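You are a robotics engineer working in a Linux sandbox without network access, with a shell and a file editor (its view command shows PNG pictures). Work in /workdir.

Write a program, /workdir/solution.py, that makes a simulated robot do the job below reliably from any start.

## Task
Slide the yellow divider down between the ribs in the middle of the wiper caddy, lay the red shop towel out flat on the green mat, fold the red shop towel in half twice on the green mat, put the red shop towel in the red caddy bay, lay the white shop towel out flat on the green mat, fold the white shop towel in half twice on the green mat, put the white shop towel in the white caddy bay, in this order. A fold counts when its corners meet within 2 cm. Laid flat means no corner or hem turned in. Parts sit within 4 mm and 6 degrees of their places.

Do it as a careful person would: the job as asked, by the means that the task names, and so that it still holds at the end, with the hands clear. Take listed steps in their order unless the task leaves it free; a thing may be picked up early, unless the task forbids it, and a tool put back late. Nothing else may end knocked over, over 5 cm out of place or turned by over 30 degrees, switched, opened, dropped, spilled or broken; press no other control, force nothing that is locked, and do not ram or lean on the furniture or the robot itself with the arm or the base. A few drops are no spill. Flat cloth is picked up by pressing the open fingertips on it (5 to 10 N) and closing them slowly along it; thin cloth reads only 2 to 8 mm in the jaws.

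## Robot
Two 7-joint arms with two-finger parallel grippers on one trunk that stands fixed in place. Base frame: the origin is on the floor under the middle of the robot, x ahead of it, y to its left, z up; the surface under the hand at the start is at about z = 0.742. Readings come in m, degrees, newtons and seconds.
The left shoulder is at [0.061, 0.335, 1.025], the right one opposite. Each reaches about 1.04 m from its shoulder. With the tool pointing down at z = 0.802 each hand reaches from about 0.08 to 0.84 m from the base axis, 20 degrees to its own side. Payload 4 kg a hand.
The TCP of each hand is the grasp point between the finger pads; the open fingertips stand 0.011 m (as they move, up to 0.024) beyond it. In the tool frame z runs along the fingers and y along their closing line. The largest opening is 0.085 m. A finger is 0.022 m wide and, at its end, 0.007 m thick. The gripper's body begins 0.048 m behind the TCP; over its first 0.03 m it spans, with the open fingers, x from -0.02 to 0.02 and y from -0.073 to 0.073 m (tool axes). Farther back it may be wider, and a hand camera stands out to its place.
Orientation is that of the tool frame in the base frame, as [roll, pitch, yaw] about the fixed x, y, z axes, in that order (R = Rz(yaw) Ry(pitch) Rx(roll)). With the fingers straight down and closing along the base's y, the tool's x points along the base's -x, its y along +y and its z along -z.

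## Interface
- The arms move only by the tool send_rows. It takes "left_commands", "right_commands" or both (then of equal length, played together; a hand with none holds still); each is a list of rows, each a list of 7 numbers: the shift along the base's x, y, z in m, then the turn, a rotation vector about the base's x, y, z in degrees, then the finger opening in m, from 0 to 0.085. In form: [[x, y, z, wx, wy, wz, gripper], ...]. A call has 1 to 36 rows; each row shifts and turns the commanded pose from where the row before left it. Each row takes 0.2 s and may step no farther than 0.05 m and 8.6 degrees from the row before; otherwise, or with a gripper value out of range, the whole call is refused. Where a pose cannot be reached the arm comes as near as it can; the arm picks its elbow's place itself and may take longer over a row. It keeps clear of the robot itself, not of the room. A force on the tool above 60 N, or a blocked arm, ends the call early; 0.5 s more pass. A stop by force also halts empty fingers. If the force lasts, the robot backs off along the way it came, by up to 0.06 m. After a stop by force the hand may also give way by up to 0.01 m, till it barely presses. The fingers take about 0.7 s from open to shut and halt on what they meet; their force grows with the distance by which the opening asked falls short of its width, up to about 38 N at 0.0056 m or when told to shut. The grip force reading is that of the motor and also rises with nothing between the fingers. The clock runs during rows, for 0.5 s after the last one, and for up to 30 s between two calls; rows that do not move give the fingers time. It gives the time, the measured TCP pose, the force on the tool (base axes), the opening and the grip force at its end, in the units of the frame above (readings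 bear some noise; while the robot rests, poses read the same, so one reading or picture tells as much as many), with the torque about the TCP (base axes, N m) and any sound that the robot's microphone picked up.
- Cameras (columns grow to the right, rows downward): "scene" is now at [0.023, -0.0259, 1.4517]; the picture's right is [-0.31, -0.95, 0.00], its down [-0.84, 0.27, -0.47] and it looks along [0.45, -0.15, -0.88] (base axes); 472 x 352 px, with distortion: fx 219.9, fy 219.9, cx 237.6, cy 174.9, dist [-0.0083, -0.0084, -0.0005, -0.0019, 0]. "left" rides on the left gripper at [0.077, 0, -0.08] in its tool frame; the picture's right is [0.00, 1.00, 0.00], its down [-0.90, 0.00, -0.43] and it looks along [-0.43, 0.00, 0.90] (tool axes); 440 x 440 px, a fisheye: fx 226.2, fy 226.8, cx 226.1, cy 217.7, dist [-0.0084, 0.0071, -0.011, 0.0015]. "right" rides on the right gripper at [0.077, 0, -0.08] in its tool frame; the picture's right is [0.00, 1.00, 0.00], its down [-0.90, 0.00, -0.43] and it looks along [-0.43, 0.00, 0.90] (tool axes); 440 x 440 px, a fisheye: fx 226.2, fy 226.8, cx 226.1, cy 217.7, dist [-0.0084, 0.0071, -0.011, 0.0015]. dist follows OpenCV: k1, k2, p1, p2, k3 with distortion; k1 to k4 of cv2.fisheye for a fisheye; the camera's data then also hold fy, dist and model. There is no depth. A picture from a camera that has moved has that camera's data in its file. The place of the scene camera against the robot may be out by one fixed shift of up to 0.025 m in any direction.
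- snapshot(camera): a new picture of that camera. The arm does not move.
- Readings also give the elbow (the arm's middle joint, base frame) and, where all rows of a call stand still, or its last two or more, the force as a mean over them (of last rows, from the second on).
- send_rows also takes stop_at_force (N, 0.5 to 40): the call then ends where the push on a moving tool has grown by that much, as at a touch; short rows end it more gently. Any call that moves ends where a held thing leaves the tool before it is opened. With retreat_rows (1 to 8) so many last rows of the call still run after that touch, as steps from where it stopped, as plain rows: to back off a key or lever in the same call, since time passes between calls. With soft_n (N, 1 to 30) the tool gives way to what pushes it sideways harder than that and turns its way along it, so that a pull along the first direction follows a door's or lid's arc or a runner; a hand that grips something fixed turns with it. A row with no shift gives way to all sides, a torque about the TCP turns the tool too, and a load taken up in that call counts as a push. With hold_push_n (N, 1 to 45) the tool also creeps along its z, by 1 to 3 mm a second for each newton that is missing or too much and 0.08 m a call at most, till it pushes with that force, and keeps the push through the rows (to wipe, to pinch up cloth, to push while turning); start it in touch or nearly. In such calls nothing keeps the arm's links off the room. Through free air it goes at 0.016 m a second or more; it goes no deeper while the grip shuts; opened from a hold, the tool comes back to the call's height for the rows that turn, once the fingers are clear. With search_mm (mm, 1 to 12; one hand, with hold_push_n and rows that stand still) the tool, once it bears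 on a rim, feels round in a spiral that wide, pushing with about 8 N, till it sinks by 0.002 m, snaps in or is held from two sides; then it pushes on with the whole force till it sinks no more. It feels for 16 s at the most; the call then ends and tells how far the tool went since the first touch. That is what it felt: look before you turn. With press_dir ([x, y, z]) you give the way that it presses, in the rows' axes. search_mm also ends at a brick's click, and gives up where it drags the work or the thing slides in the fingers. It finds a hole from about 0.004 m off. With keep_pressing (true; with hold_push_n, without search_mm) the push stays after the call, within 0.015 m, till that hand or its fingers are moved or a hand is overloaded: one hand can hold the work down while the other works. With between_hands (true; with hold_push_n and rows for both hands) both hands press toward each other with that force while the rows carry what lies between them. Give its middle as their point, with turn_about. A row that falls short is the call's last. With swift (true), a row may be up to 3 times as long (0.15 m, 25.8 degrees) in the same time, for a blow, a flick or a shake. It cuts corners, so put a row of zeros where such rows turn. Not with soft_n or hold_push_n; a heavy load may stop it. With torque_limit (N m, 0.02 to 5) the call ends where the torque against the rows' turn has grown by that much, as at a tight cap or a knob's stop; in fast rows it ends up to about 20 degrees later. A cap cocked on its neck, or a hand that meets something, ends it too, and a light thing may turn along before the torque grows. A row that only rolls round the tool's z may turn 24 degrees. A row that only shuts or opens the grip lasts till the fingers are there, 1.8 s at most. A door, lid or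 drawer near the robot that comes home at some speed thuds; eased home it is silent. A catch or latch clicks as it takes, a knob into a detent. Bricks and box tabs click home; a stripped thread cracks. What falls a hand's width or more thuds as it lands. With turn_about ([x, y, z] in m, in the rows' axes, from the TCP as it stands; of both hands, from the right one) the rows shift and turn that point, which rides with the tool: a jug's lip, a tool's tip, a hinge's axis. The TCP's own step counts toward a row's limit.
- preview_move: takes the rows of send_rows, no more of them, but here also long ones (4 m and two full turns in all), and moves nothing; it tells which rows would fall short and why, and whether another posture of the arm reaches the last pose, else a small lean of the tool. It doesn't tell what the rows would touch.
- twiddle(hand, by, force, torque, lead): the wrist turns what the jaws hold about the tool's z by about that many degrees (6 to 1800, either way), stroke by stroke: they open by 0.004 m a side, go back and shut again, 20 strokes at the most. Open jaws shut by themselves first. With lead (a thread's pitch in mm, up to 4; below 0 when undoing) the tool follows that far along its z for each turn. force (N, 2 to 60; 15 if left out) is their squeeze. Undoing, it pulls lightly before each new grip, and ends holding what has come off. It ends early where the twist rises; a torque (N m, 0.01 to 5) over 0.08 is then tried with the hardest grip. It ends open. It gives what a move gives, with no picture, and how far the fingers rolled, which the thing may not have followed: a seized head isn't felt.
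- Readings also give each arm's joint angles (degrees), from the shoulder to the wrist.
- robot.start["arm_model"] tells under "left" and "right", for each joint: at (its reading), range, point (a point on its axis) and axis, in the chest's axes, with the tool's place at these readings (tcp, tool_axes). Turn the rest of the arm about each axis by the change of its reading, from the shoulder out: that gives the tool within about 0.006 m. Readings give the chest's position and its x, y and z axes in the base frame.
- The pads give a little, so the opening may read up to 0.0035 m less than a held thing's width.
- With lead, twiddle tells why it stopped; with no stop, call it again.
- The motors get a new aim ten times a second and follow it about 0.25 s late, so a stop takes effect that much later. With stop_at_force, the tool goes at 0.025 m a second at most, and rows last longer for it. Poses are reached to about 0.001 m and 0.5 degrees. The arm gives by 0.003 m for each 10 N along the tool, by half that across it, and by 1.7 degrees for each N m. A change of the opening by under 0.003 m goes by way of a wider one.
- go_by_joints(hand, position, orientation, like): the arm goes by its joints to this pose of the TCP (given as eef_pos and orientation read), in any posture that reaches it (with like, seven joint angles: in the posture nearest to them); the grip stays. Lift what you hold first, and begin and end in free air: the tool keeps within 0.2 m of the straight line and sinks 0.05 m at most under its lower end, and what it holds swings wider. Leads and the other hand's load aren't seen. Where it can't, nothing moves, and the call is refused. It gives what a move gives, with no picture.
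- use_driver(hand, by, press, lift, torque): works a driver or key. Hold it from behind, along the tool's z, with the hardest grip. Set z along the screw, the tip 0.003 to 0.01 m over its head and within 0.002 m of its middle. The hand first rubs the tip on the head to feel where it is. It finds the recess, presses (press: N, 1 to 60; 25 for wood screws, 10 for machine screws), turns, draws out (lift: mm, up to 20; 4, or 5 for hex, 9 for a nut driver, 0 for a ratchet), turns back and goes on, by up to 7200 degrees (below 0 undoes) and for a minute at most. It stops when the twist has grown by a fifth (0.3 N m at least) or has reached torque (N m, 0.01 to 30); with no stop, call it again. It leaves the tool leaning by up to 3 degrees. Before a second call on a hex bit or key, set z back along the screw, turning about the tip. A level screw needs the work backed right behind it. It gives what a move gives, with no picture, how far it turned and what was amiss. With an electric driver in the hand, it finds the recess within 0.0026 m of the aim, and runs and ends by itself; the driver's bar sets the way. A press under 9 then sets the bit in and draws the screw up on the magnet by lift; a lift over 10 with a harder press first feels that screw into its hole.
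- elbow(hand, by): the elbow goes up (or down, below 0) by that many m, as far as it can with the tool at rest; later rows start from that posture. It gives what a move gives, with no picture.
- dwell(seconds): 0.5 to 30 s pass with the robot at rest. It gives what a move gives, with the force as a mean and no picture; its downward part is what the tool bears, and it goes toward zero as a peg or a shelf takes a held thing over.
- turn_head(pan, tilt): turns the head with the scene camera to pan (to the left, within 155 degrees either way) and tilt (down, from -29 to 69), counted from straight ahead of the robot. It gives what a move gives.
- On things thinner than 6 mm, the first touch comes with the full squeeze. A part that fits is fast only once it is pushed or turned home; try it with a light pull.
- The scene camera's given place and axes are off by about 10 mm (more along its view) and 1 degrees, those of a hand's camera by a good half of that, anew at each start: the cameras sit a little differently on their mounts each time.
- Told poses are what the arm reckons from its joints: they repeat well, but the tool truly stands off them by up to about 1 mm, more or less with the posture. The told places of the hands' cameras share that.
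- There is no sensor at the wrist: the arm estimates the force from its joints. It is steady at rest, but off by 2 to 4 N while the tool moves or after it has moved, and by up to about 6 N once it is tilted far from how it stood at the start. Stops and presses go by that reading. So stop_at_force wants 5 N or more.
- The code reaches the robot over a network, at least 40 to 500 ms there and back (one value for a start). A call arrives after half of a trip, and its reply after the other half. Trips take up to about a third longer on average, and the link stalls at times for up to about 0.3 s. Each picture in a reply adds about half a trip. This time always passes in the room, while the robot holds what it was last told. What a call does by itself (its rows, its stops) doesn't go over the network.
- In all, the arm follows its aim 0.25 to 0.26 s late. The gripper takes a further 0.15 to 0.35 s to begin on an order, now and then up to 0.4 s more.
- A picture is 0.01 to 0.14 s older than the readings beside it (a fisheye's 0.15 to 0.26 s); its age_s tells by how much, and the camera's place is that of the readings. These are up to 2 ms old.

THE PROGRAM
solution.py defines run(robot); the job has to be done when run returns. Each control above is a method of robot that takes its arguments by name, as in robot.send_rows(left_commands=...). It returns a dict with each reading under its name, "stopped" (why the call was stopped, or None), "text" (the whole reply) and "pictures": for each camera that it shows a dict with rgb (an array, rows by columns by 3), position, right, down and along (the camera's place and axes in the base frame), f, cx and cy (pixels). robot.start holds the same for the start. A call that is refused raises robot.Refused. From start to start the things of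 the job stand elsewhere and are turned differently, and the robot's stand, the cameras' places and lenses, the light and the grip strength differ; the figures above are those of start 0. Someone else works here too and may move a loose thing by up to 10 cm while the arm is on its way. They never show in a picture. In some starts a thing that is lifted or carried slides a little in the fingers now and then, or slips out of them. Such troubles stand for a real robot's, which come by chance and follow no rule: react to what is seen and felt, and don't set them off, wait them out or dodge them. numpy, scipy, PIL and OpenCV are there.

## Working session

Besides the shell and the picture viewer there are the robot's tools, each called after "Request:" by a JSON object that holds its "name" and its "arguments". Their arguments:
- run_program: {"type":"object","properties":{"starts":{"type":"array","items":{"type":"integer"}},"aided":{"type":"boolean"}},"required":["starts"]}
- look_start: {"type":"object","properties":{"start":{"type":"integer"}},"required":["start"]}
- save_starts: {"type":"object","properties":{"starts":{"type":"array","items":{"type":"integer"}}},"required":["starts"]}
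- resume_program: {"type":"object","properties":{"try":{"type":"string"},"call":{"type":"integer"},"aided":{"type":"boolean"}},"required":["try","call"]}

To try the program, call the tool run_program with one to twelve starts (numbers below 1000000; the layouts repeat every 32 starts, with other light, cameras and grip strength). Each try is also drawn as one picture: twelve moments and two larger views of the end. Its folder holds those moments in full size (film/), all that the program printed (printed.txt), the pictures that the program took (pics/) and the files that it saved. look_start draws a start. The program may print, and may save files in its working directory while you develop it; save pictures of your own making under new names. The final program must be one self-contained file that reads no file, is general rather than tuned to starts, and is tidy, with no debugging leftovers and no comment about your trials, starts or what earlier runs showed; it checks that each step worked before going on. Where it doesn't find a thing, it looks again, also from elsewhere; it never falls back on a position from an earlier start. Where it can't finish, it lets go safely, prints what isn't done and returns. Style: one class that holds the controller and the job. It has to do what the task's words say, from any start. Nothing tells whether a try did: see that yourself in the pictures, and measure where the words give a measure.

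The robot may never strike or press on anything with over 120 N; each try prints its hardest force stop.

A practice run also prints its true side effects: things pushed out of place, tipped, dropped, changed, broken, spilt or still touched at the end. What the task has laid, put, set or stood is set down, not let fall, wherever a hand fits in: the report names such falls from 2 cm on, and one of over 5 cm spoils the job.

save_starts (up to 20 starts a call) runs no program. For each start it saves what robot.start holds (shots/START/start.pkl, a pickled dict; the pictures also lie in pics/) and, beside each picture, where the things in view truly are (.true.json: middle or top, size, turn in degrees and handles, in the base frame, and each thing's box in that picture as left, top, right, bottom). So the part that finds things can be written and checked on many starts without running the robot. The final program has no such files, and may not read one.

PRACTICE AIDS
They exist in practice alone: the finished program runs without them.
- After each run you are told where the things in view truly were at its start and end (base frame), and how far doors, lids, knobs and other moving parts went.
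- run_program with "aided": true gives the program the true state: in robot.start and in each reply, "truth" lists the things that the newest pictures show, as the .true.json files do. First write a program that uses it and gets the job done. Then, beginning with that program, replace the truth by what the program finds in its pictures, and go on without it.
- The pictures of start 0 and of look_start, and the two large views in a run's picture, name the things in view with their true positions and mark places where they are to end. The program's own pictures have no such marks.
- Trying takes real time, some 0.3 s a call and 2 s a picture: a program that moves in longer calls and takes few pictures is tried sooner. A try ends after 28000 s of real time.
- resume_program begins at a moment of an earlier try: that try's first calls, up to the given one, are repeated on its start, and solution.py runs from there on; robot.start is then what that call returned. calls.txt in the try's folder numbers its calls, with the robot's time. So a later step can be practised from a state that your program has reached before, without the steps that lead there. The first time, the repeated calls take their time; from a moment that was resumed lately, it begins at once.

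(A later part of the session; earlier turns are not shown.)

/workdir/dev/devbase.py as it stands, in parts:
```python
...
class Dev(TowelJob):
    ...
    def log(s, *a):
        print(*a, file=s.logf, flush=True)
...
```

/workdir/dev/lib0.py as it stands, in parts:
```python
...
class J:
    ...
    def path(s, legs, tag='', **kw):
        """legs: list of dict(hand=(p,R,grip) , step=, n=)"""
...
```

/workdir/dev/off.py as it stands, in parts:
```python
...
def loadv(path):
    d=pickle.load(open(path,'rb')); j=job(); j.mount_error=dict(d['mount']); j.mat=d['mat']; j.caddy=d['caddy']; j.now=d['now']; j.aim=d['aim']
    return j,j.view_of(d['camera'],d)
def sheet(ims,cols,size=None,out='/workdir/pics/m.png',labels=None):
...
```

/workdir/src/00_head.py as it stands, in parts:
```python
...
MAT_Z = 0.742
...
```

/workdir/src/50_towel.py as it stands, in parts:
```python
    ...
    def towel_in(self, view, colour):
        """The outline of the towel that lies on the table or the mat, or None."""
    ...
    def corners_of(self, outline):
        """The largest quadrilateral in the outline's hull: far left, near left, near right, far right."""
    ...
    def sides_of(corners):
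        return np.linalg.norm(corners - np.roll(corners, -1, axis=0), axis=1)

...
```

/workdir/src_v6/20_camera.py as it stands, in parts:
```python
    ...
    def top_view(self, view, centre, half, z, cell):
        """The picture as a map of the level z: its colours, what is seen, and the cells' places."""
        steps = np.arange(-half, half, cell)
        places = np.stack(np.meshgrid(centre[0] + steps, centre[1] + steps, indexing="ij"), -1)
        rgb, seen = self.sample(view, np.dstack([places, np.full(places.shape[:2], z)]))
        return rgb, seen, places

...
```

```bash
cd /workdir && cat runs/071_start1/log.txt | cut -c1-260; ls runs/071_start1; nproc; free -g
```

```text
[1] shoot right run
   PHASE flat red t 0 sides [302. 294. 292. 300.] diag [426. 414.] z [1. 1. 1. 4.] top 0.75 open 0.99
   DO fold_once t 0
[2] t=181.3 fly<pinch | l16 [0.4927, 0.06, 0.8264] F=[1.3, 0.4, -1.3] gap=45.2 g=0.1 j7=38 | r16 [0.5078, -0.2073, 0.8266] F=[-0.4, 1.1, 0.8] gap=45.2 g=0.1 j7=54
[3] shoot left still_there
[4] t=183.4 pinch<halve | l6 [0.4921, 0.0606, 0.7662] F=[-0.6, -0.1, -1.0] gap=45.2 g=0.0 j7=36 | r6 [0.508, -0.2069, 0.7667] F=[1.8, -0.4, 2.6] gap=45.2 g=0.1 j7=51
[5] t=191.2 squeeze<pinch | l13 [0.4945, 0.0587, 0.7672] F=[1.2, -0.6, 8.1] gap=2.0 g=43.7 j7=35 | r13 [0.5084, -0.2064, 0.7671] F=[-0.7, 1.1, 8.9] gap=2.0 g=43.2 j7=51
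[6] t=192.2 let_go<squeeze | l2 [0.4928, 0.0601, 0.7695] F=[0.2, -0.8, 0.8] gap=2.0 g=43.9 j7=36 | r2 [0.508, -0.2066, 0.7722] F=[-0.1, 1.7, -0.1] gap=2.0 g=43.3 j7=51
   GAPS 2.0 2.0 43.9 43.3
[7] t=197.5 carry<carry | l23 [0.7194, 0.0784, 0.9254] F=[-2.2, -1.7, -0.3] gap=2.0 g=43.8 j7=64 | r23 [0.7214, -0.1953, 0.9235] F=[0.1, 2.4, 2.5] gap=2.0 g=44.4 j7=71
[8] t=203.0 carry<carry | l23 [0.4738, 0.0782, 0.7724] F=[-0.1, -4.0, -1.3] gap=2.0 g=43.9 j7=-3 | r23 [0.4738, -0.1969, 0.7727] F=[0.9, 4.1, 1.2] gap=2.0 g=43.5 j7=25
[9] t=204.8 let_go<halve | l3 [0.4732, 0.0802, 0.7748] F=[0.3, 0.7, -1.0] gap=20.8 g=0.0 j7=-3 | r3 [0.4726, -0.1986, 0.7742] F=[1.7, 0.8, 1.3] gap=20.8 g=0.1 j7=25
[10] t=206.4 let_go<halve | l5 [0.4445, 0.0807, 0.808] F=[0.0, -0.7, 0.0] gap=20.8 g=0.1 j7=-3 | r5 [0.4451, -0.1991, 0.8076] F=[0.5, -0.2, -0.4] gap=20.8 g=0.2 j7=26
[11] t=207.4 halve<fold_once | l2 [0.4446, 0.0807, 0.878] F=[-1.9, -0.9, -0.4] gap=20.8 g=0.1 j7=-0 | r2 [0.4451, -0.1988, 0.8774] F=[1.0, 0.2, 0.1] gap=20.8 g=0.0 j7=25
[12] t=211.7 fly<halve | l12 [0.451, 0.5496, 1.0119] F=[0.2, -0.6, -0.2] gap=85.1 g=0.1 j7=121
[13] t=215.1 fly<look | l6 [0.4513, 0.5497, 1.0118] F=[0.2, 1.0, 0.1] gap=85.1 g=0.0 j7=121 | r6 [0.537, -0.1264, 0.9617] F=[-2.1, 1.1, 1.0] gap=85.1 g=0.1 j7=63
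[14] shoot right look
   TRUTH seen red [[0.61, 0.109, 0.743], [0.615, -0.194, 0.743], [0.606, -0.191, 0.745], [0.598, 0.102, 0.747]] open 0.51 top 0.756
   PHASE F1 max 14 x [ 8. -1. -9.  3.] y [-150. -148.  146.  152.] z [1. 3. 5. 1.] at [607. -44.] top 0.756 open 0.51 gap 85.1 85.1
   DO fold_again t 215.1
[15] t=220.2 fly<pinch | l18 [0.4705, -0.0508, 0.8293] F=[-0.2, 0.5, -0.7] gap=45.2 g=0.1 j7=96 | r18 [0.6028, -0.0431, 0.828] F=[-0.4, -0.6, 2.0] gap=45.2 g=0.0 j7=-18
[16] shoot left still_there
[17] t=222.2 pinch<halve | l6 [0.4705, -0.0505, 0.7687] F=[1.5, 0.9, 0.8] gap=45.2 g=0.1 j7=91 | r6 [0.6024, -0.043, 0.768] F=[-0.9, 0.3, 1.3] gap=45.2 g=0.0 j7=-17
[18] t=232.5 squeeze<pinch | l13 [0.4721, -0.051, 0.7692] F=[0.2, 4.6, 10.7] gap=5.9 g=8.3 j7=90 | r13 [0.6048, -0.0407, 0.7687] F=[-0.8, 0.2, 12.2] gap=4.3 g=7.0 j7=-18
[19] t=234.0 let_go<squeeze | l2 [0.4708, -0.0505, 0.7716] F=[0.7, 1.1, -1.3] gap=2.0 g=43.4 j7=91 | r2 [0.6023, -0.0428, 0.7709] F=[-0.2, -0.1, 1.6] gap=4.0 g=6.2 j7=-18
[20] t=235.4 squeeze<pinch | r2 [0.6023, -0.0428, 0.7707] F=[-0.3, 0.2, 1.7] gap=2.6 g=43.5 j7=-18
   GAPS 2.0 2.6 43.7 43.5
[21] shoot right carry
   PHASE pinched max 266 x [ 13.   2. -14.  -0.] y [-132. -129.  128.  134.] z [1. 3. 5. 1.] at [610. -41.] top 0.768 open 0.46 gap 2.0 2.6
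[22] t=240.5 carry<carry | l21 [0.4657, 0.1257, 0.9278] F=[3.2, 0.5, -1.0] gap=2.0 g=44.0 j7=121 | r21 [0.5989, 0.1238, 0.9279] F=[-4.5, -0.5, 3.4] gap=2.6 g=43.7 j7=-34
[23] shoot right carry
   PHASE hanging max 37 x [  4. -15.  -3.  15.] y [ -4. -14.  13.   6.] z [25. 32. 31. 24.] at [606. 125.] top 0.921 open 0.08 gap 2.0 2.6
[24] t=245.9 carry<carry | l23 [0.4668, -0.1205, 0.7753] F=[3.4, 0.5, -0.3] gap=2.0 g=43.5 j7=105 | r23 [0.6042, -0.1207, 0.7755] F=[-4.1, 2.0, 3.0] gap=2.6 g=43.8 j7=8
[25] t=247.2 let_go<halve | l3 [0.4652, -0.1211, 0.7769] F=[-0.4, 1.5, -2.0] gap=20.8 g=0.0 j7=106 | r3 [0.6064, -0.1217, 0.7788] F=[-1.0, 1.7, 1.6] gap=20.5 g=0.1 j7=8
[26] t=248.8 let_go<halve | l5 [0.4648, -0.1485, 0.8103] F=[0.0, -0.2, -0.6] gap=20.8 g=0.1 j7=110 | r5 [0.6065, -0.1497, 0.8119] F=[0.5, 1.4, 0.8] gap=20.5 g=0.0 j7=9
[27] t=249.8 halve<fold_again | l2 [0.4649, -0.1492, 0.8794] F=[0.8, -1.7, -0.7] gap=20.8 g=0.1 j7=114 | r2 [0.6066, -0.1499, 0.8823] F=[1.0, 0.1, 2.3] gap=20.5 g=0.0 j7=5
[28] t=254.2 fly<halve | l17 [0.4494, 0.5515, 1.0107] F=[-0.6, -0.1, 0.5] gap=85.1 g=0.1 j7=127
[29] t=258.4 fly<look | l18 [0.4501, 0.5498, 1.0123] F=[-1.0, 1.2, 0.1] gap=85.1 g=0.1 j7=127 | r18 [0.5358, -0.1275, 0.8822] F=[-0.2, -0.1, 1.0] gap=85.1 g=0.1 j7=59
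[30] shoot right look
   TRUTH seen red [[0.618, 0.03, 0.743], [0.606, 0.025, 0.743], [0.592, 0.018, 0.743], [0.604, 0.023, 0.75]] open 0.27 top 0.766
   PHASE F2 max 29 x [  1. -13.  -1.  13.] y [ 1. -6. -1.  6.] z [1. 1. 8. 1.] at [605.  24.] top 0.766 open 0.27 gap 85.1 85.1
calls.txt
film
film.png
log.txt
pics
printed.txt
solution.py
v0001_right_run.pkl
v0003_left_still_there.pkl
v0014_right_look.pkl
v0016_left_still_there.pkl
v0021_right_carry.pkl
v0023_right_carry.pkl
v0030_right_look.pkl
2
               total        used        free      shared  buff/cache   available
Mem:               3           0           3           0           0           3
Swap:              0           0           0
```

```bash
cd /workdir && cat dev/tab.py; cat > dev/tv.py <<'EOF'
# tv.py files... : top views with the true corners
import sys; sys.path.insert(0,'/workdir/dev')
from off import *
def tv(f, half=0.17, size=480, colour=None):
    j,v=loadv(f)
    best=None
    for c in ([colour] if colour else ('red','white')):
        t=v['truth'].get(c+' shop towel')
        if t:
            a=np.array(t['own_corners']); d=np.linalg.norm(a.mean(axis=0)[:2]-v['position'][:2])
            if best is None or d<best[0]: best=(d,c,a)
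    _,c,a=best
    o=j.towel_in(v,c); m=o.mean(axis=0) if o is not None else a.mean(axis=0)[:2]
    cell=2*half/size
    rgb,seen,pl=j.top_view(v,m,half,MAT_Z+0.003,cell)
    im=np.ascontiguousarray(np.clip(rgb[::-1,::-1]*(1.3 if c=='red' else 0.9),0,255).astype(np.uint8))
    def px(p): return (int(round(size-1-(p[1]-m[1]+half)/cell)),int(round(size-1-(p[0]-m[0]+half)/cell)))
    for p in a: cv2.circle(im,px(p),2,(0,0,255),-1)
    if o is not None:
        for p in j.corners_of(o): cv2.circle(im,px(p),4,(255,255,0),1)
    return im,j,o,a
if __name__=='__main__':
    ims=[]
    for f in sys.argv[2:]:
        im,j,o,a=tv(f,float(sys.argv[1])); ims.append(im); print(f,(1000*j.corners_of(o)).round().tolist(),(1000*a).round().tolist())
    sheet(ims,min(3,len(ims)))
EOF
python3 dev/tv.py 0.18 runs/071_start1/v0001* runs/071_start1/v0014* runs/071_start1/v0030*
```

```text
"""tab.py RUNPREFIX TAG : outline features of the view before each PHASE TAG line"""
import sys,re; sys.path.insert(0,'/workdir/dev')
from off import *
pre,tag=sys.argv[1],sys.argv[2]
ims=[];lab=[]
for d in sorted(glob.glob(f'/workdir/runs/{pre}_*')):
    last=None
    for l in open(d+'/log.txt'):
        m=re.match(r'\[(\d+)\] shoot',l)
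        if m: last=int(m[1])
        if 'PHASE '+tag in l:
            f=glob.glob(f'{d}/v{last:04d}_*')[0]; j,v=loadv(f)
            best=None
            for colour in ('red','white'):
                o=j.towel_in(v,colour)
                if o is not None and (best is None or np.linalg.norm(o.mean(0)-v['position'][:2])<np.linalg.norm(best[1].mean(0)-v['position'][:2])): best=colour,o
            if best is None: print(d,last,'none'); continue
            colour,o=best; c=j.corners_of(o); mid,size,turn=j.box_of(o,0)
            print(d.split('_')[-1],last,colour[0],'box',(1000*size).round(),'turn %.0f'%turn,'sides',(1000*j.sides_of(c)).round(),'fill %.3f'%(j.area_of(o)/size.prod()),'area %.3f'%(j.area_of(o)/TOWEL_SIDE**2),'|',l.strip()[6:110])
            half=float(sys.argv[3]) if len(sys.argv)>3 else 0.17
            rgb,seen,pl=j.top_view(v,mid,half,MAT_Z+0.002,half/130)
            rgb=np.ascontiguousarray(rgb[::-1,::-1])
            for p in v['truth'][colour+' shop towel']['own_corners']:
                q=(half-(np.array(p[:2])-mid))/(half/130); cv2.circle(rgb,(int(q[1]),int(q[0])),2,(255,255,0),-1)
            ims.append(rgb); lab.append(d.split('start')[-1]+':'+str(last)+' '+l.split()[3])
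sheet(ims,6,labels=lab)
runs/071_start1/v0001_right_run.pkl [[635.0, 79.0], [340.0, 73.0], [361.0, -223.0], [650.0, -207.0]] [[338.0, 76.0, 743.0], [360.0, -225.0, 743.0], [654.0, -210.0, 743.0], [638.0, 82.0, 746.0]]
runs/071_start1/v0014_right_look.pkl [[607.0, 105.0], [462.0, 96.0], [466.0, -197.0], [614.0, -190.0]] [[610.0, 109.0, 743.0], [615.0, -194.0, 743.0], [606.0, -191.0, 745.0], [598.0, 102.0, 747.0]]
runs/071_start1/v0030_right_look.pkl [[614.0, 29.0], [470.0, 22.0], [460.0, -126.0], [617.0, -125.0]] [[618.0, 30.0, 743.0], [606.0, 25.0, 743.0], [592.0, 18.0, 743.0], [604.0, 23.0, 750.0]]
```

View /workdir/pics/m.png

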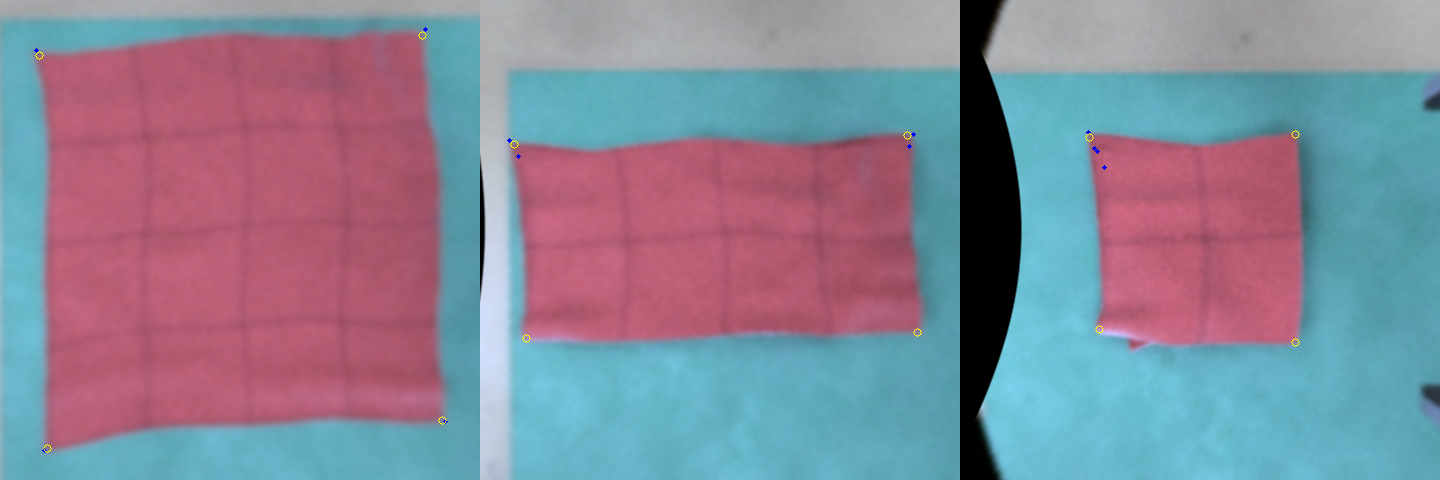

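```bash
cd /workdir && cat > dev/shear.py <<'EOF'
import sys,re; sys.path.insert(0,'/workdir/dev')
from off import *
for d in sorted(sum([glob.glob(f'/workdir/runs/{p}_*') for p in sys.argv[1:]],[])):
    last=None
    for l in open(d+'/log.txt'):
        m=re.match(r'\[(\d+)\] shoot',l)
        if m: last=int(m[1])
        if 'PHASE flat' in l: colour=l.split()[2]; flat=l.strip()[6:95]
        if 'PHASE F1' in l:
            j,v=loadv(glob.glob(f'{d}/v{last:04d}_*')[0]); o=j.towel_in(v,colour)
            fl,nl,nr,fr=j.corners_of(o)
            line=(fl+fr-nl-nr); line/=np.linalg.norm(line); hem=fl-fr; hem/=np.linalg.norm(hem); sp=nl-nr; sp/=np.linalg.norm(sp)
            print(d.split('/')[-1],flat); print('    pred %.0f %.0f'%(300*line@hem,300*line@sp),'sides',(1000*j.sides_of(np.array([fl,nl,nr,fr]))).round(),l.strip()[6:80])
        if any('PHASE '+t in l for t in ('hanging','F2')): print('          ',l.strip()[6:80])
EOF
python3 dev/shear.py 070 071
```

```text
070_start0 flat red t 408.2 sides [299. 288. 290. 298.] diag [419. 412.] z [1. 1. 3. 3.] top 0.749 o
    pred 23 21 sides [147. 298. 146. 295.] F1 max 10 x [ 3. -3. -1.  2.] y [-148. -148.  143.  152.] z [1. 3. 5. 3.] 
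           F2 max 61 x [-29. -25.  27.  28.] y [  2. -15.  -2.  16.] z [1. 1. 4. 2.] 
070_start1 flat red t 176.8 sides [302. 294. 292. 300.] diag [426. 414.] z [1. 1. 1. 4.] top 0.75 op
    pred -0 -3 sides [145. 285. 142. 293.] F1 max 8 x [-3.  2.  1.  0.] y [-150. -150.  146.  153.] z [1. 1. 5. 1.] a
           F2 max 11 x [-5.  3. -1.  4.] y [ 2. -4. -0.  2.] z [2. 2. 7. 4.] at [589.
070_start1 flat white t 434.4 sides [291. 296. 297. 299.] diag [416. 421.] z [1. 4. 1. 2.] top 0.75 
    pred -17 -19 sides [150. 301. 148. 297.] F1 max 5 x [ 1.  0.  0. -1.] y [-151. -148.  149.  151.] z [1. 5. 2. 2.] a
           F2 max 120 x [-45.  53.  35. -42.] y [ 32. -36. -20.  24.] z [1. 1. 1. 4.]
070_start14 flat red t 228.5 sides [299. 295. 292. 297.] diag [421. 415.] z [1. 1. 1. 3.] top 0.758 o
    pred 11 4 sides [143. 296. 136. 298.] F1 max 6 x [-2. -3.  1.  3.] y [-149. -151.  147.  152.] z [1. 2. 4. 1.] a
           F2 max 35 x [-14. -15.  11.  19.] y [ 2. -4.  0.  2.] z [2. 1. 4. 1.] at [
070_start14 flat white t 505.8 sides [298. 300. 293. 295.] diag [416. 423.] z [5. 1. 1. 1.] top 0.751
    pred -17 -18 sides [149. 300. 148. 297.] F1 max 3 x [ 1. -1.  0. -1.] y [-150. -150.  148.  151.] z [4. 4. 1. 1.] a
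           F2 max 57 x [-10.  18.  20. -28.] y [  2. -13. -10.  21.] z [ 8.  1.  1. 1
070_start15 flat red t 187.1 sides [301. 297. 294. 291.] diag [424. 413.] z [1. 1. 1. 3.] top 0.752 o
    pred 17 22 sides [145. 301. 150. 297.] F1 max 11 x [-2.  4. -6.  2.] y [-150. -150.  146.  154.] z [1. 1. 4. 1.] 
           F2 max 35 x [ -9. -14.   4.  20.] y [ 2. -5. -0.  4.] z [2. 1. 6. 1.] at [
070_start15 flat white t 441.6 sides [294. 294. 295. 301.] diag [419. 418.] z [1. 1. 1. 1.] top 0.75 
    pred -26 -23 sides [147. 299. 149. 297.] F1 max 8 x [ 4.  0. -2. -3.] y [-152. -145.  147.  151.] z [3. 3. 1. 1.] a
           F2 max 102 x [-26.  30.  44. -48.] y [ 18. -21. -19.  22.] z [7. 1. 1. 1.]
070_start21 flat red t 567.2 sides [292. 298. 292. 296.] diag [414. 419.] z [1. 9. 3. 1.] top 0.752 o
    pred 19 21 sides [147. 301. 148. 298.] F1 max 11 x [ 1.  1. -3.  1.] y [-150. -150.  150.  150.] z [ 3.  4. 11.  
           F2 max 69 x [-35.  20.  30. -16.] y [  6. -14. -16.  24.] z [1. 1. 3. 1.] 
070_start23 flat red t 255.7 sides [301. 290. 297. 299.] diag [423. 417.] z [1. 1. 1. 2.] top 0.751 o
    pred 13 6 sides [147. 305. 141. 293.] F1 max 17 x [-15.   2.   8.   4.] y [-151. -150.  149.  151.] z [1. 1. 3. 
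           F2 max 155 x [-77.  47.  78. -47.] y [-20. -18. -14.  52.] z [ 2.  1.  2. 
070_start3 flat red t 271.4 sides [302. 294. 291. 296.] diag [421. 414.] z [1. 1. 1. 3.] top 0.75 op
    pred 21 22 sides [145. 302. 147. 295.] F1 max 12 x [ 1. -2. -1.  1.] y [-148. -148.  142.  154.] z [1. 2. 5. 1.] 
070_start3 flat red t 626.4 sides [299. 292. 295. 291.] diag [412. 421.] z [1. 1. 1. 1.] top 0.755 o
    pred 18 17 sides [147. 298. 146. 297.] F1 max 7 x [ 2.  1.  1. -5.] y [-151. -148.  152.  148.] z [1. 2. 1. 1.] a
           F2 max 52 x [-15. -24.  21.  17.] y [-11. -15.  11.  15.] z [1. 1. 1. 1.] 
070_start6 flat red t 262.5 sides [295. 287. 301. 295.] diag [411. 422.] z [1. 1. 4. 4.] top 0.75 op
    pred 10 10 sides [147. 294. 147. 297.] F1 max 6 x [ 2.  0. -4.  2.] y [-150. -151.  150.  151.] z [1. 5. 5. 1.] a
           F2 max 166 x [-42.  50.  72. -80.] y [-22. -14. -16.  52.] z [1. 1. 2. 1.]
070_start8 flat red t 264.4 sides [299. 291. 294. 294.] diag [421. 413.] z [1. 1. 3. 3.] top 0.75 op
    pred 8 14 sides [142. 296. 148. 291.] F1 max 13 x [ 4. -2. -0. -2.] y [-144. -152.  142.  154.] z [1. 4. 4. 1.] 
           F2 max 19 x [-4. -6.  4.  6.] y [  6.   2. -12.   4.] z [2. 1. 6. 2.] at [
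070_start8 flat white t 681.7 sides [293. 298. 297. 296.] diag [416. 421.] z [1. 1. 1. 6.] top 0.75 
    pred -18 -22 sides [149. 301. 145. 299.] F1 max 4 x [ 0. -3.  2.  0.] y [-148. -152.  150.  150.] z [2. 2. 1. 1.] a
           F2 max 41 x [-11.  13.  17. -19.] y [ 2. -6. -8. 12.] z [2. 1. 1. 6.] at [
071_start1 flat red t 0 sides [302. 294. 292. 300.] diag [426. 414.] z [1. 1. 1. 4.] top 0.75 open 0
    pred 10 12 sides [146. 293. 148. 295.] F1 max 14 x [ 8. -1. -9.  3.] y [-150. -148.  146.  152.] z [1. 3. 5. 1.] 
           hanging max 37 x [  4. -15.  -3.  15.] y [ -4. -14.  13.   6.] z [25. 32. 
           F2 max 29 x [  1. -13.  -1.  13.] y [ 1. -6. -1.  6.] z [1. 1. 8. 1.] at [
```

```bash
cd /workdir && cat > dev/fl.py <<'EOF'
import sys,re; sys.path.insert(0,'/workdir/dev')
from tv import *
ims=[];lab=[]
for d in [f'/workdir/runs/070_start{k}' for k in (15,8,14)]:
    last=None
    for l in open(d+'/log.txt'):
        m=re.match(r'\[(\d+)\] shoot',l)
        if m: last=int(m[1])
        if 'PHASE flat' in l: colour=l.split()[2]
        if 'PHASE flat' in l or 'PHASE F1' in l:
            ims.append(tv(glob.glob(f'{d}/v{last:04d}_*')[0],0.18,360,colour)[0]); lab.append(d[-2:]+' '+str(last))
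sheet(ims,4,labels=lab)
EOF
python3 dev/fl.py; grep -A14 "DO fold_once" runs/070_start15/log.txt | cut -c1-200
```

```text
   DO fold_once t 187.1
[80] t=191.4 fly<pinch | l17 [0.519, 0.0268, 0.8267] F=[0.0, -0.1, 1.1] gap=45.2 g=0.1 j7=35 | r17 [0.5471, -0.2434, 0.826] F=[0.1, 0.1, 0.5] gap=45.2 g=0.1 j7=57
[81] shoot left still_there
[82] t=193.4 pinch<halve | l6 [0.5189, 0.0265, 0.7667] F=[1.5, -0.6, 0.7] gap=45.2 g=0.1 j7=33 | r6 [0.5471, -0.244, 0.7658] F=[0.1, 1.3, 0.7] gap=45.2 g=0.3 j7=53
[83] t=200.8 squeeze<pinch | l13 [0.5201, 0.0257, 0.7671] F=[-1.3, 0.0, 8.5] gap=2.0 g=40.4 j7=33 | r13 [0.5486, -0.2435, 0.768] F=[-1.4, -0.3, 9.7] gap=2.0 g=39.9 j7=53
[84] t=201.8 let_go<squeeze | l2 [0.5198, 0.027, 0.769] F=[-0.2, -0.2, -1.0] gap=2.0 g=39.6 j7=34 | r2 [0.5477, -0.2438, 0.7716] F=[-0.1, 0.2, -1.4] gap=2.0 g=39.7 j7=54
   GAPS 2.0 2.0 39.6 39.7
[85] t=206.6 carry<carry | l21 [0.7173, 0.0328, 0.9231] F=[-1.0, -0.8, -0.9] gap=2.0 g=39.6 j7=59 | r21 [0.7225, -0.2479, 0.9225] F=[1.1, 0.8, -0.4] gap=2.0 g=40.0 j7=72
[86] shoot right carry
[87] t=212.7 carry<carry | l23 [0.4715, 0.03, 0.7719] F=[1.4, -1.1, -0.3] gap=2.0 g=39.6 j7=-18 | r23 [0.4736, -0.2498, 0.7717] F=[3.6, 0.2, 0.8] gap=2.0 g=40.5 j7=26
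[88] t=214.4 let_go<halve | l3 [0.4713, 0.0304, 0.7749] F=[0.8, -1.6, -2.1] gap=20.9 g=0.1 j7=-17 | r3 [0.4732, -0.25, 0.7743] F=[2.8, 0.2, -0.1] gap=20.9 g=0.1 j7=26
[89] t=216.0 let_go<halve | l5 [0.4428, 0.0302, 0.8077] F=[1.5, -1.5, -0.3] gap=20.9 g=0.0 j7=-16 | r5 [0.4469, -0.2493, 0.808] F=[2.2, -0.7, -0.7] gap=20.9 g=0.0 j7=21
[90] t=217.4 halve<fold_once | l2 [0.4429, 0.03, 0.8778] F=[-1.0, -0.3, -0.8] gap=20.9 g=0.1 j7=-3 | r2 [0.4474, -0.2496, 0.8787] F=[2.1, -0.4, 0.2] gap=20.9 g=0.1 j7=22
[91] t=220.9 fly<halve | l13 [0.4498, 0.5487, 1.012] F=[0.1, -0.4, 1.5] gap=84.8 g=0.0 j7=121
[92] t=223.2 fly<look | l6 [0.4498, 0.5486, 1.0119] F=[0.2, -0.3, -0.6] gap=85.3 g=0.0 j7=120 | r6 [0.5363, -0.1773, 0.9607] F=[-0.5, -0.1, 0.1] gap=85.3 g=0.0 j7=66
--
   DO fold_once t 441.6
[179] t=445.8 fly<pinch | l16 [0.5245, 0.0362, 0.8257] F=[0.1, -1.3, 0.4] gap=44.8 g=0.1 j7=50 | r16 [0.5285, -0.2331, 0.8259] F=[0.4, 1.4, -0.2] gap=45.2 g=0.1 j7=53
[180] shoot left still_there
[181] t=447.8 pinch<halve | l6 [0.5251, 0.0365, 0.7655] F=[0.8, -0.6, 2.5] gap=44.8 g=0.0 j7=49 | r6 [0.5284, -0.2328, 0.7658] F=[1.1, 0.3, 0.7] gap=45.2 g=0.1 j7=50
[182] t=455.2 squeeze<pinch | l13 [0.5271, 0.0354, 0.7673] F=[0.8, 0.8, 8.6] gap=2.0 g=40.2 j7=49 | r13 [0.5301, -0.2324, 0.7679] F=[-0.9, 0.4, 8.3] gap=2.0 g=40.1 j7=50
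[183] t=456.2 let_go<squeeze | l2 [0.5244, 0.0368, 0.7693] F=[0.9, -1.0, -1.0] gap=2.0 g=39.6 j7=49 | r2 [0.5287, -0.2337, 0.7711] F=[-0.2, 1.1, -0.5] gap=2.0 g=39.9 j7=50
   GAPS 2.0 2.0 39.6 39.9
[184] t=461.1 carry<carry | l21 [0.7179, 0.0319, 0.9244] F=[-0.2, -3.1, -0.2] gap=2.0 g=39.8 j7=62 | r21 [0.7225, -0.2456, 0.9233] F=[-0.5, 3.9, 0.0] gap=2.0 g=40.3 j7=73
[185] shoot right carry
[186] t=466.9 carry<carry | l23 [0.4718, 0.0292, 0.7729] F=[1.6, -0.9, -0.3] gap=2.0 g=39.6 j7=9 | r23 [0.4728, -0.2478, 0.7715] F=[3.2, 3.7, 0.4] gap=2.0 g=39.8 j7=30
[187] t=468.1 let_go<halve | l3 [0.4717, 0.0294, 0.7754] F=[0.5, 0.5, -1.3] gap=20.9 g=0.2 j7=9 | r3 [0.4737, -0.2481, 0.7749] F=[1.9, 1.2, -0.4] gap=20.9 g=0.1 j7=30
[188] t=469.7 let_go<halve | l5 [0.4439, 0.0294, 0.8089] F=[1.4, -0.6, -0.9] gap=20.9 g=0.1 j7=9 | r5 [0.4468, -0.2479, 0.8078] F=[2.6, -0.2, -1.1] gap=20.9 g=0.0 j7=26
[189] t=471.0 halve<fold_once | l2 [0.4441, 0.0292, 0.8788] F=[1.1, 0.8, -2.7] gap=20.9 g=0.0 j7=13 | r2 [0.4472, -0.2478, 0.8788] F=[1.3, -0.3, -0.7] gap=20.9 g=0.2 j7=27
[190] t=474.5 fly<halve | l13 [0.4499, 0.5493, 1.0121] F=[1.2, -0.8, 0.4] gap=85.3 g=0.0 j7=127
[191] t=476.8 fly<look | l6 [0.4498, 0.5495, 1.0124] F=[1.8, -1.1, -0.5] gap=85.3 g=0.1 j7=127 | r6 [0.5366, -0.1771, 0.9612] F=[0.7, 0.7, -0.4] gap=85.3 g=0.0 j7=67
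```

View /workdir/pics/m.png

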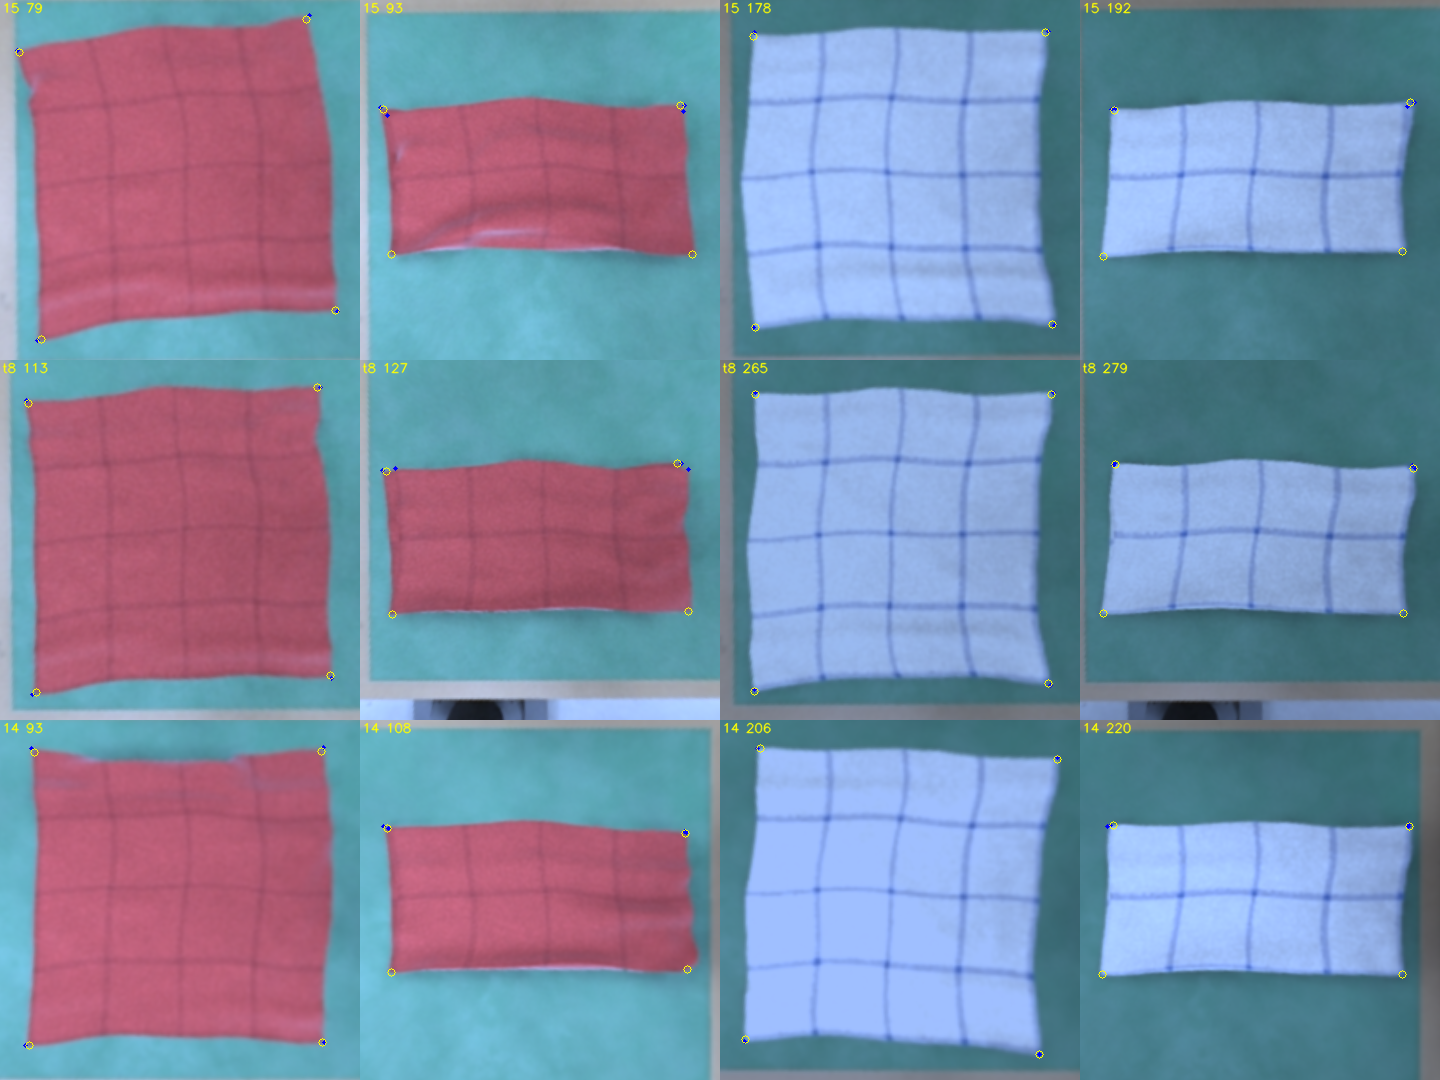

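```bash
cd /workdir && cat > /tmp/a.py <<'EOF'
import sys; sys.path.insert(0,'/workdir/dev')
from tv import *
j0,v0=loadv(glob.glob('/workdir/runs/071_start1/v0014*')[0]); o=j0.towel_in(v0,'red'); m=o.mean(axis=0)
ims=[]
for n in ('0016','0021','0023'):
    j,v=loadv(glob.glob(f'/workdir/runs/071_start1/v{n}*')[0])
    size=440; half=0.2; cell=2*half/size
    rgb,seen,pl=j.top_view(v,m,half,MAT_Z+0.003,cell); rgb[~seen]*=0.6
    im=np.ascontiguousarray(np.clip(rgb[::-1,::-1]*1.3,0,255).astype(np.uint8))
    for p in o[::3]: cv2.circle(im,(int(size-1-(p[1]-m[1]+half)/cell),int(size-1-(p[0]-m[0]+half)/cell)),1,(255,255,0),-1)
    ims.append(im); ims.append(np.asarray(v['rgb']))
sheet(ims[::2]+ims[1::2],3)
EOF
python3 /tmp/a.py; grep -h "DO \|PHASE flat" runs/070_start15/log.txt | cut -c1-50
```

```text
   DO insert_divider t 34.5
   DO locate_caddy t 34.5
   DO spread t 74.5
   DO drag t 74.5
   DO hang_and_lay t 104.7
   DO hang_and_lay t 147.3
   PHASE flat red t 187.1 sides [301. 297. 294. 29
   DO fold_once t 187.1
   DO fold_again t 223.2
   DO locate_caddy t 266.9
   DO stow t 270.2
   DO spread t 318.6
   DO drag t 318.6
   DO drag t 336.1
   DO hang_and_lay t 365.0
   DO hang_and_lay t 406.5
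   PHASE flat white t 441.6 sides [294. 294. 295. 
   DO fold_once t 441.6
   DO fold_again t 476.8
   DO spread t 518.4
   DO shake_out t 518.4
   DO hang_and_lay t 551.2
   DO hang_and_lay t 594.2
   DO hang_and_lay t 639.5
   DO hang_and_lay t 681.8
   DO hang_and_lay t 727.2
   DO hang_and_lay t 774.8
   DO withdraw t 774.8
```

View /workdir/pics/m.png

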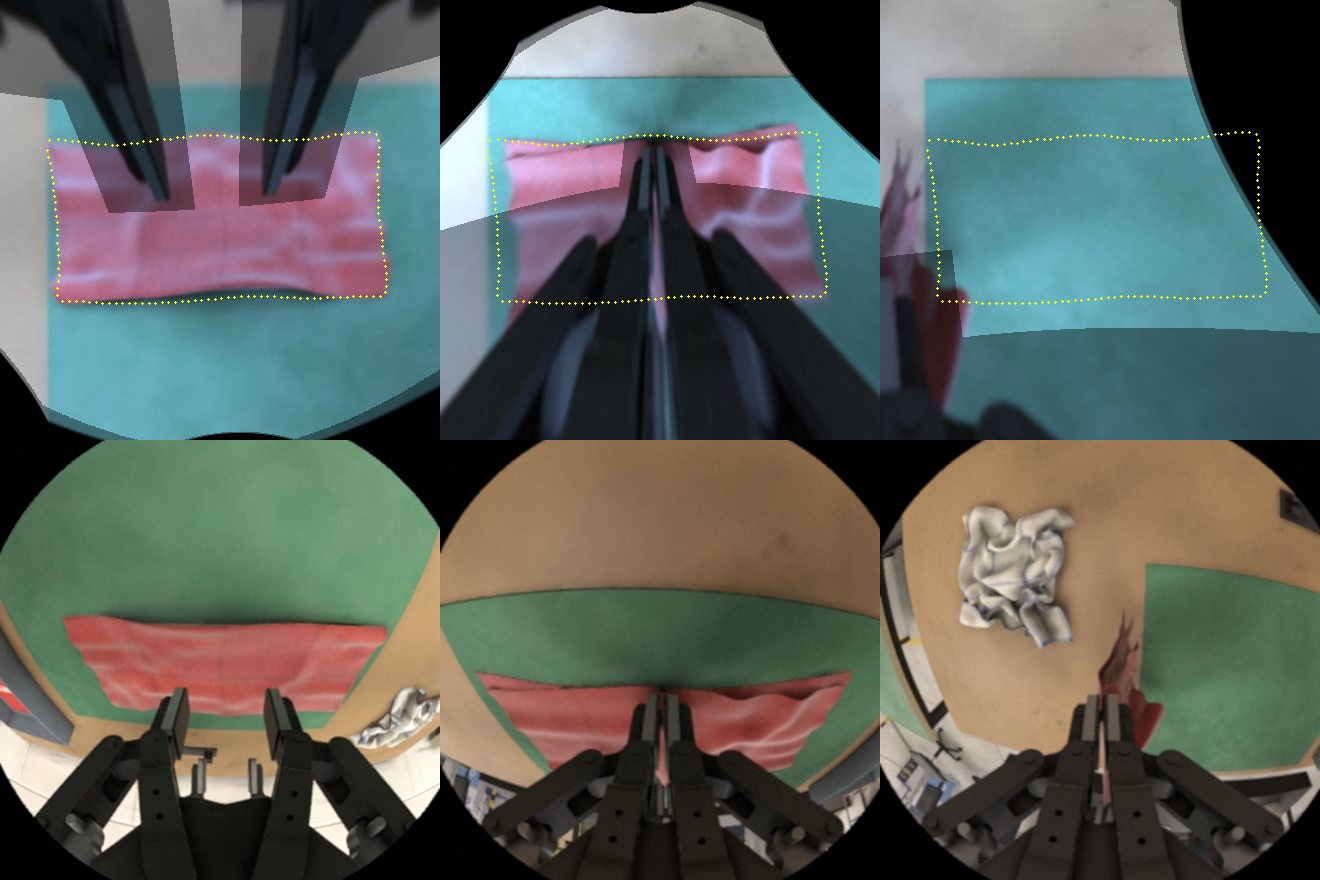

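```bash
cd /workdir && cat > dev/seq.py <<'EOF'
# seq.py cols half run:from:to ... : top views of every look with the step that came before
import sys,re; sys.path.insert(0,'/workdir/dev')
from tv import *
cols=int(sys.argv[1]); half=float(sys.argv[2]); ims=[];lab=[]
for spec in sys.argv[3:]:
    r,a,b=spec.split(':'); d='/workdir/runs/'+r; last=None; did=''
    for l in open(d+'/log.txt'):
        m=re.match(r'\[(\d+)\] shoot',l)
        if m: last=int(m[1])
        if l.startswith('   DO '): did=l.split()[1][:9]
        if 'TROUBLE' in l: did+='!'
        if 'TRUTH seen' in l and int(a)<=last<=int(b):
            ims.append(tv(glob.glob(f'{d}/v{last:04d}_*')[0],half,1440//cols,l.split()[2])[0]); lab.append(f"{r.split('start')[1]}:{last} {did}")
sheet(ims,cols,labels=lab)
EOF
python3 dev/seq.py 8 0.22 070_start15:200:999 070_start6:125:999 070_start14:230:999
```

```text
(no output)
```

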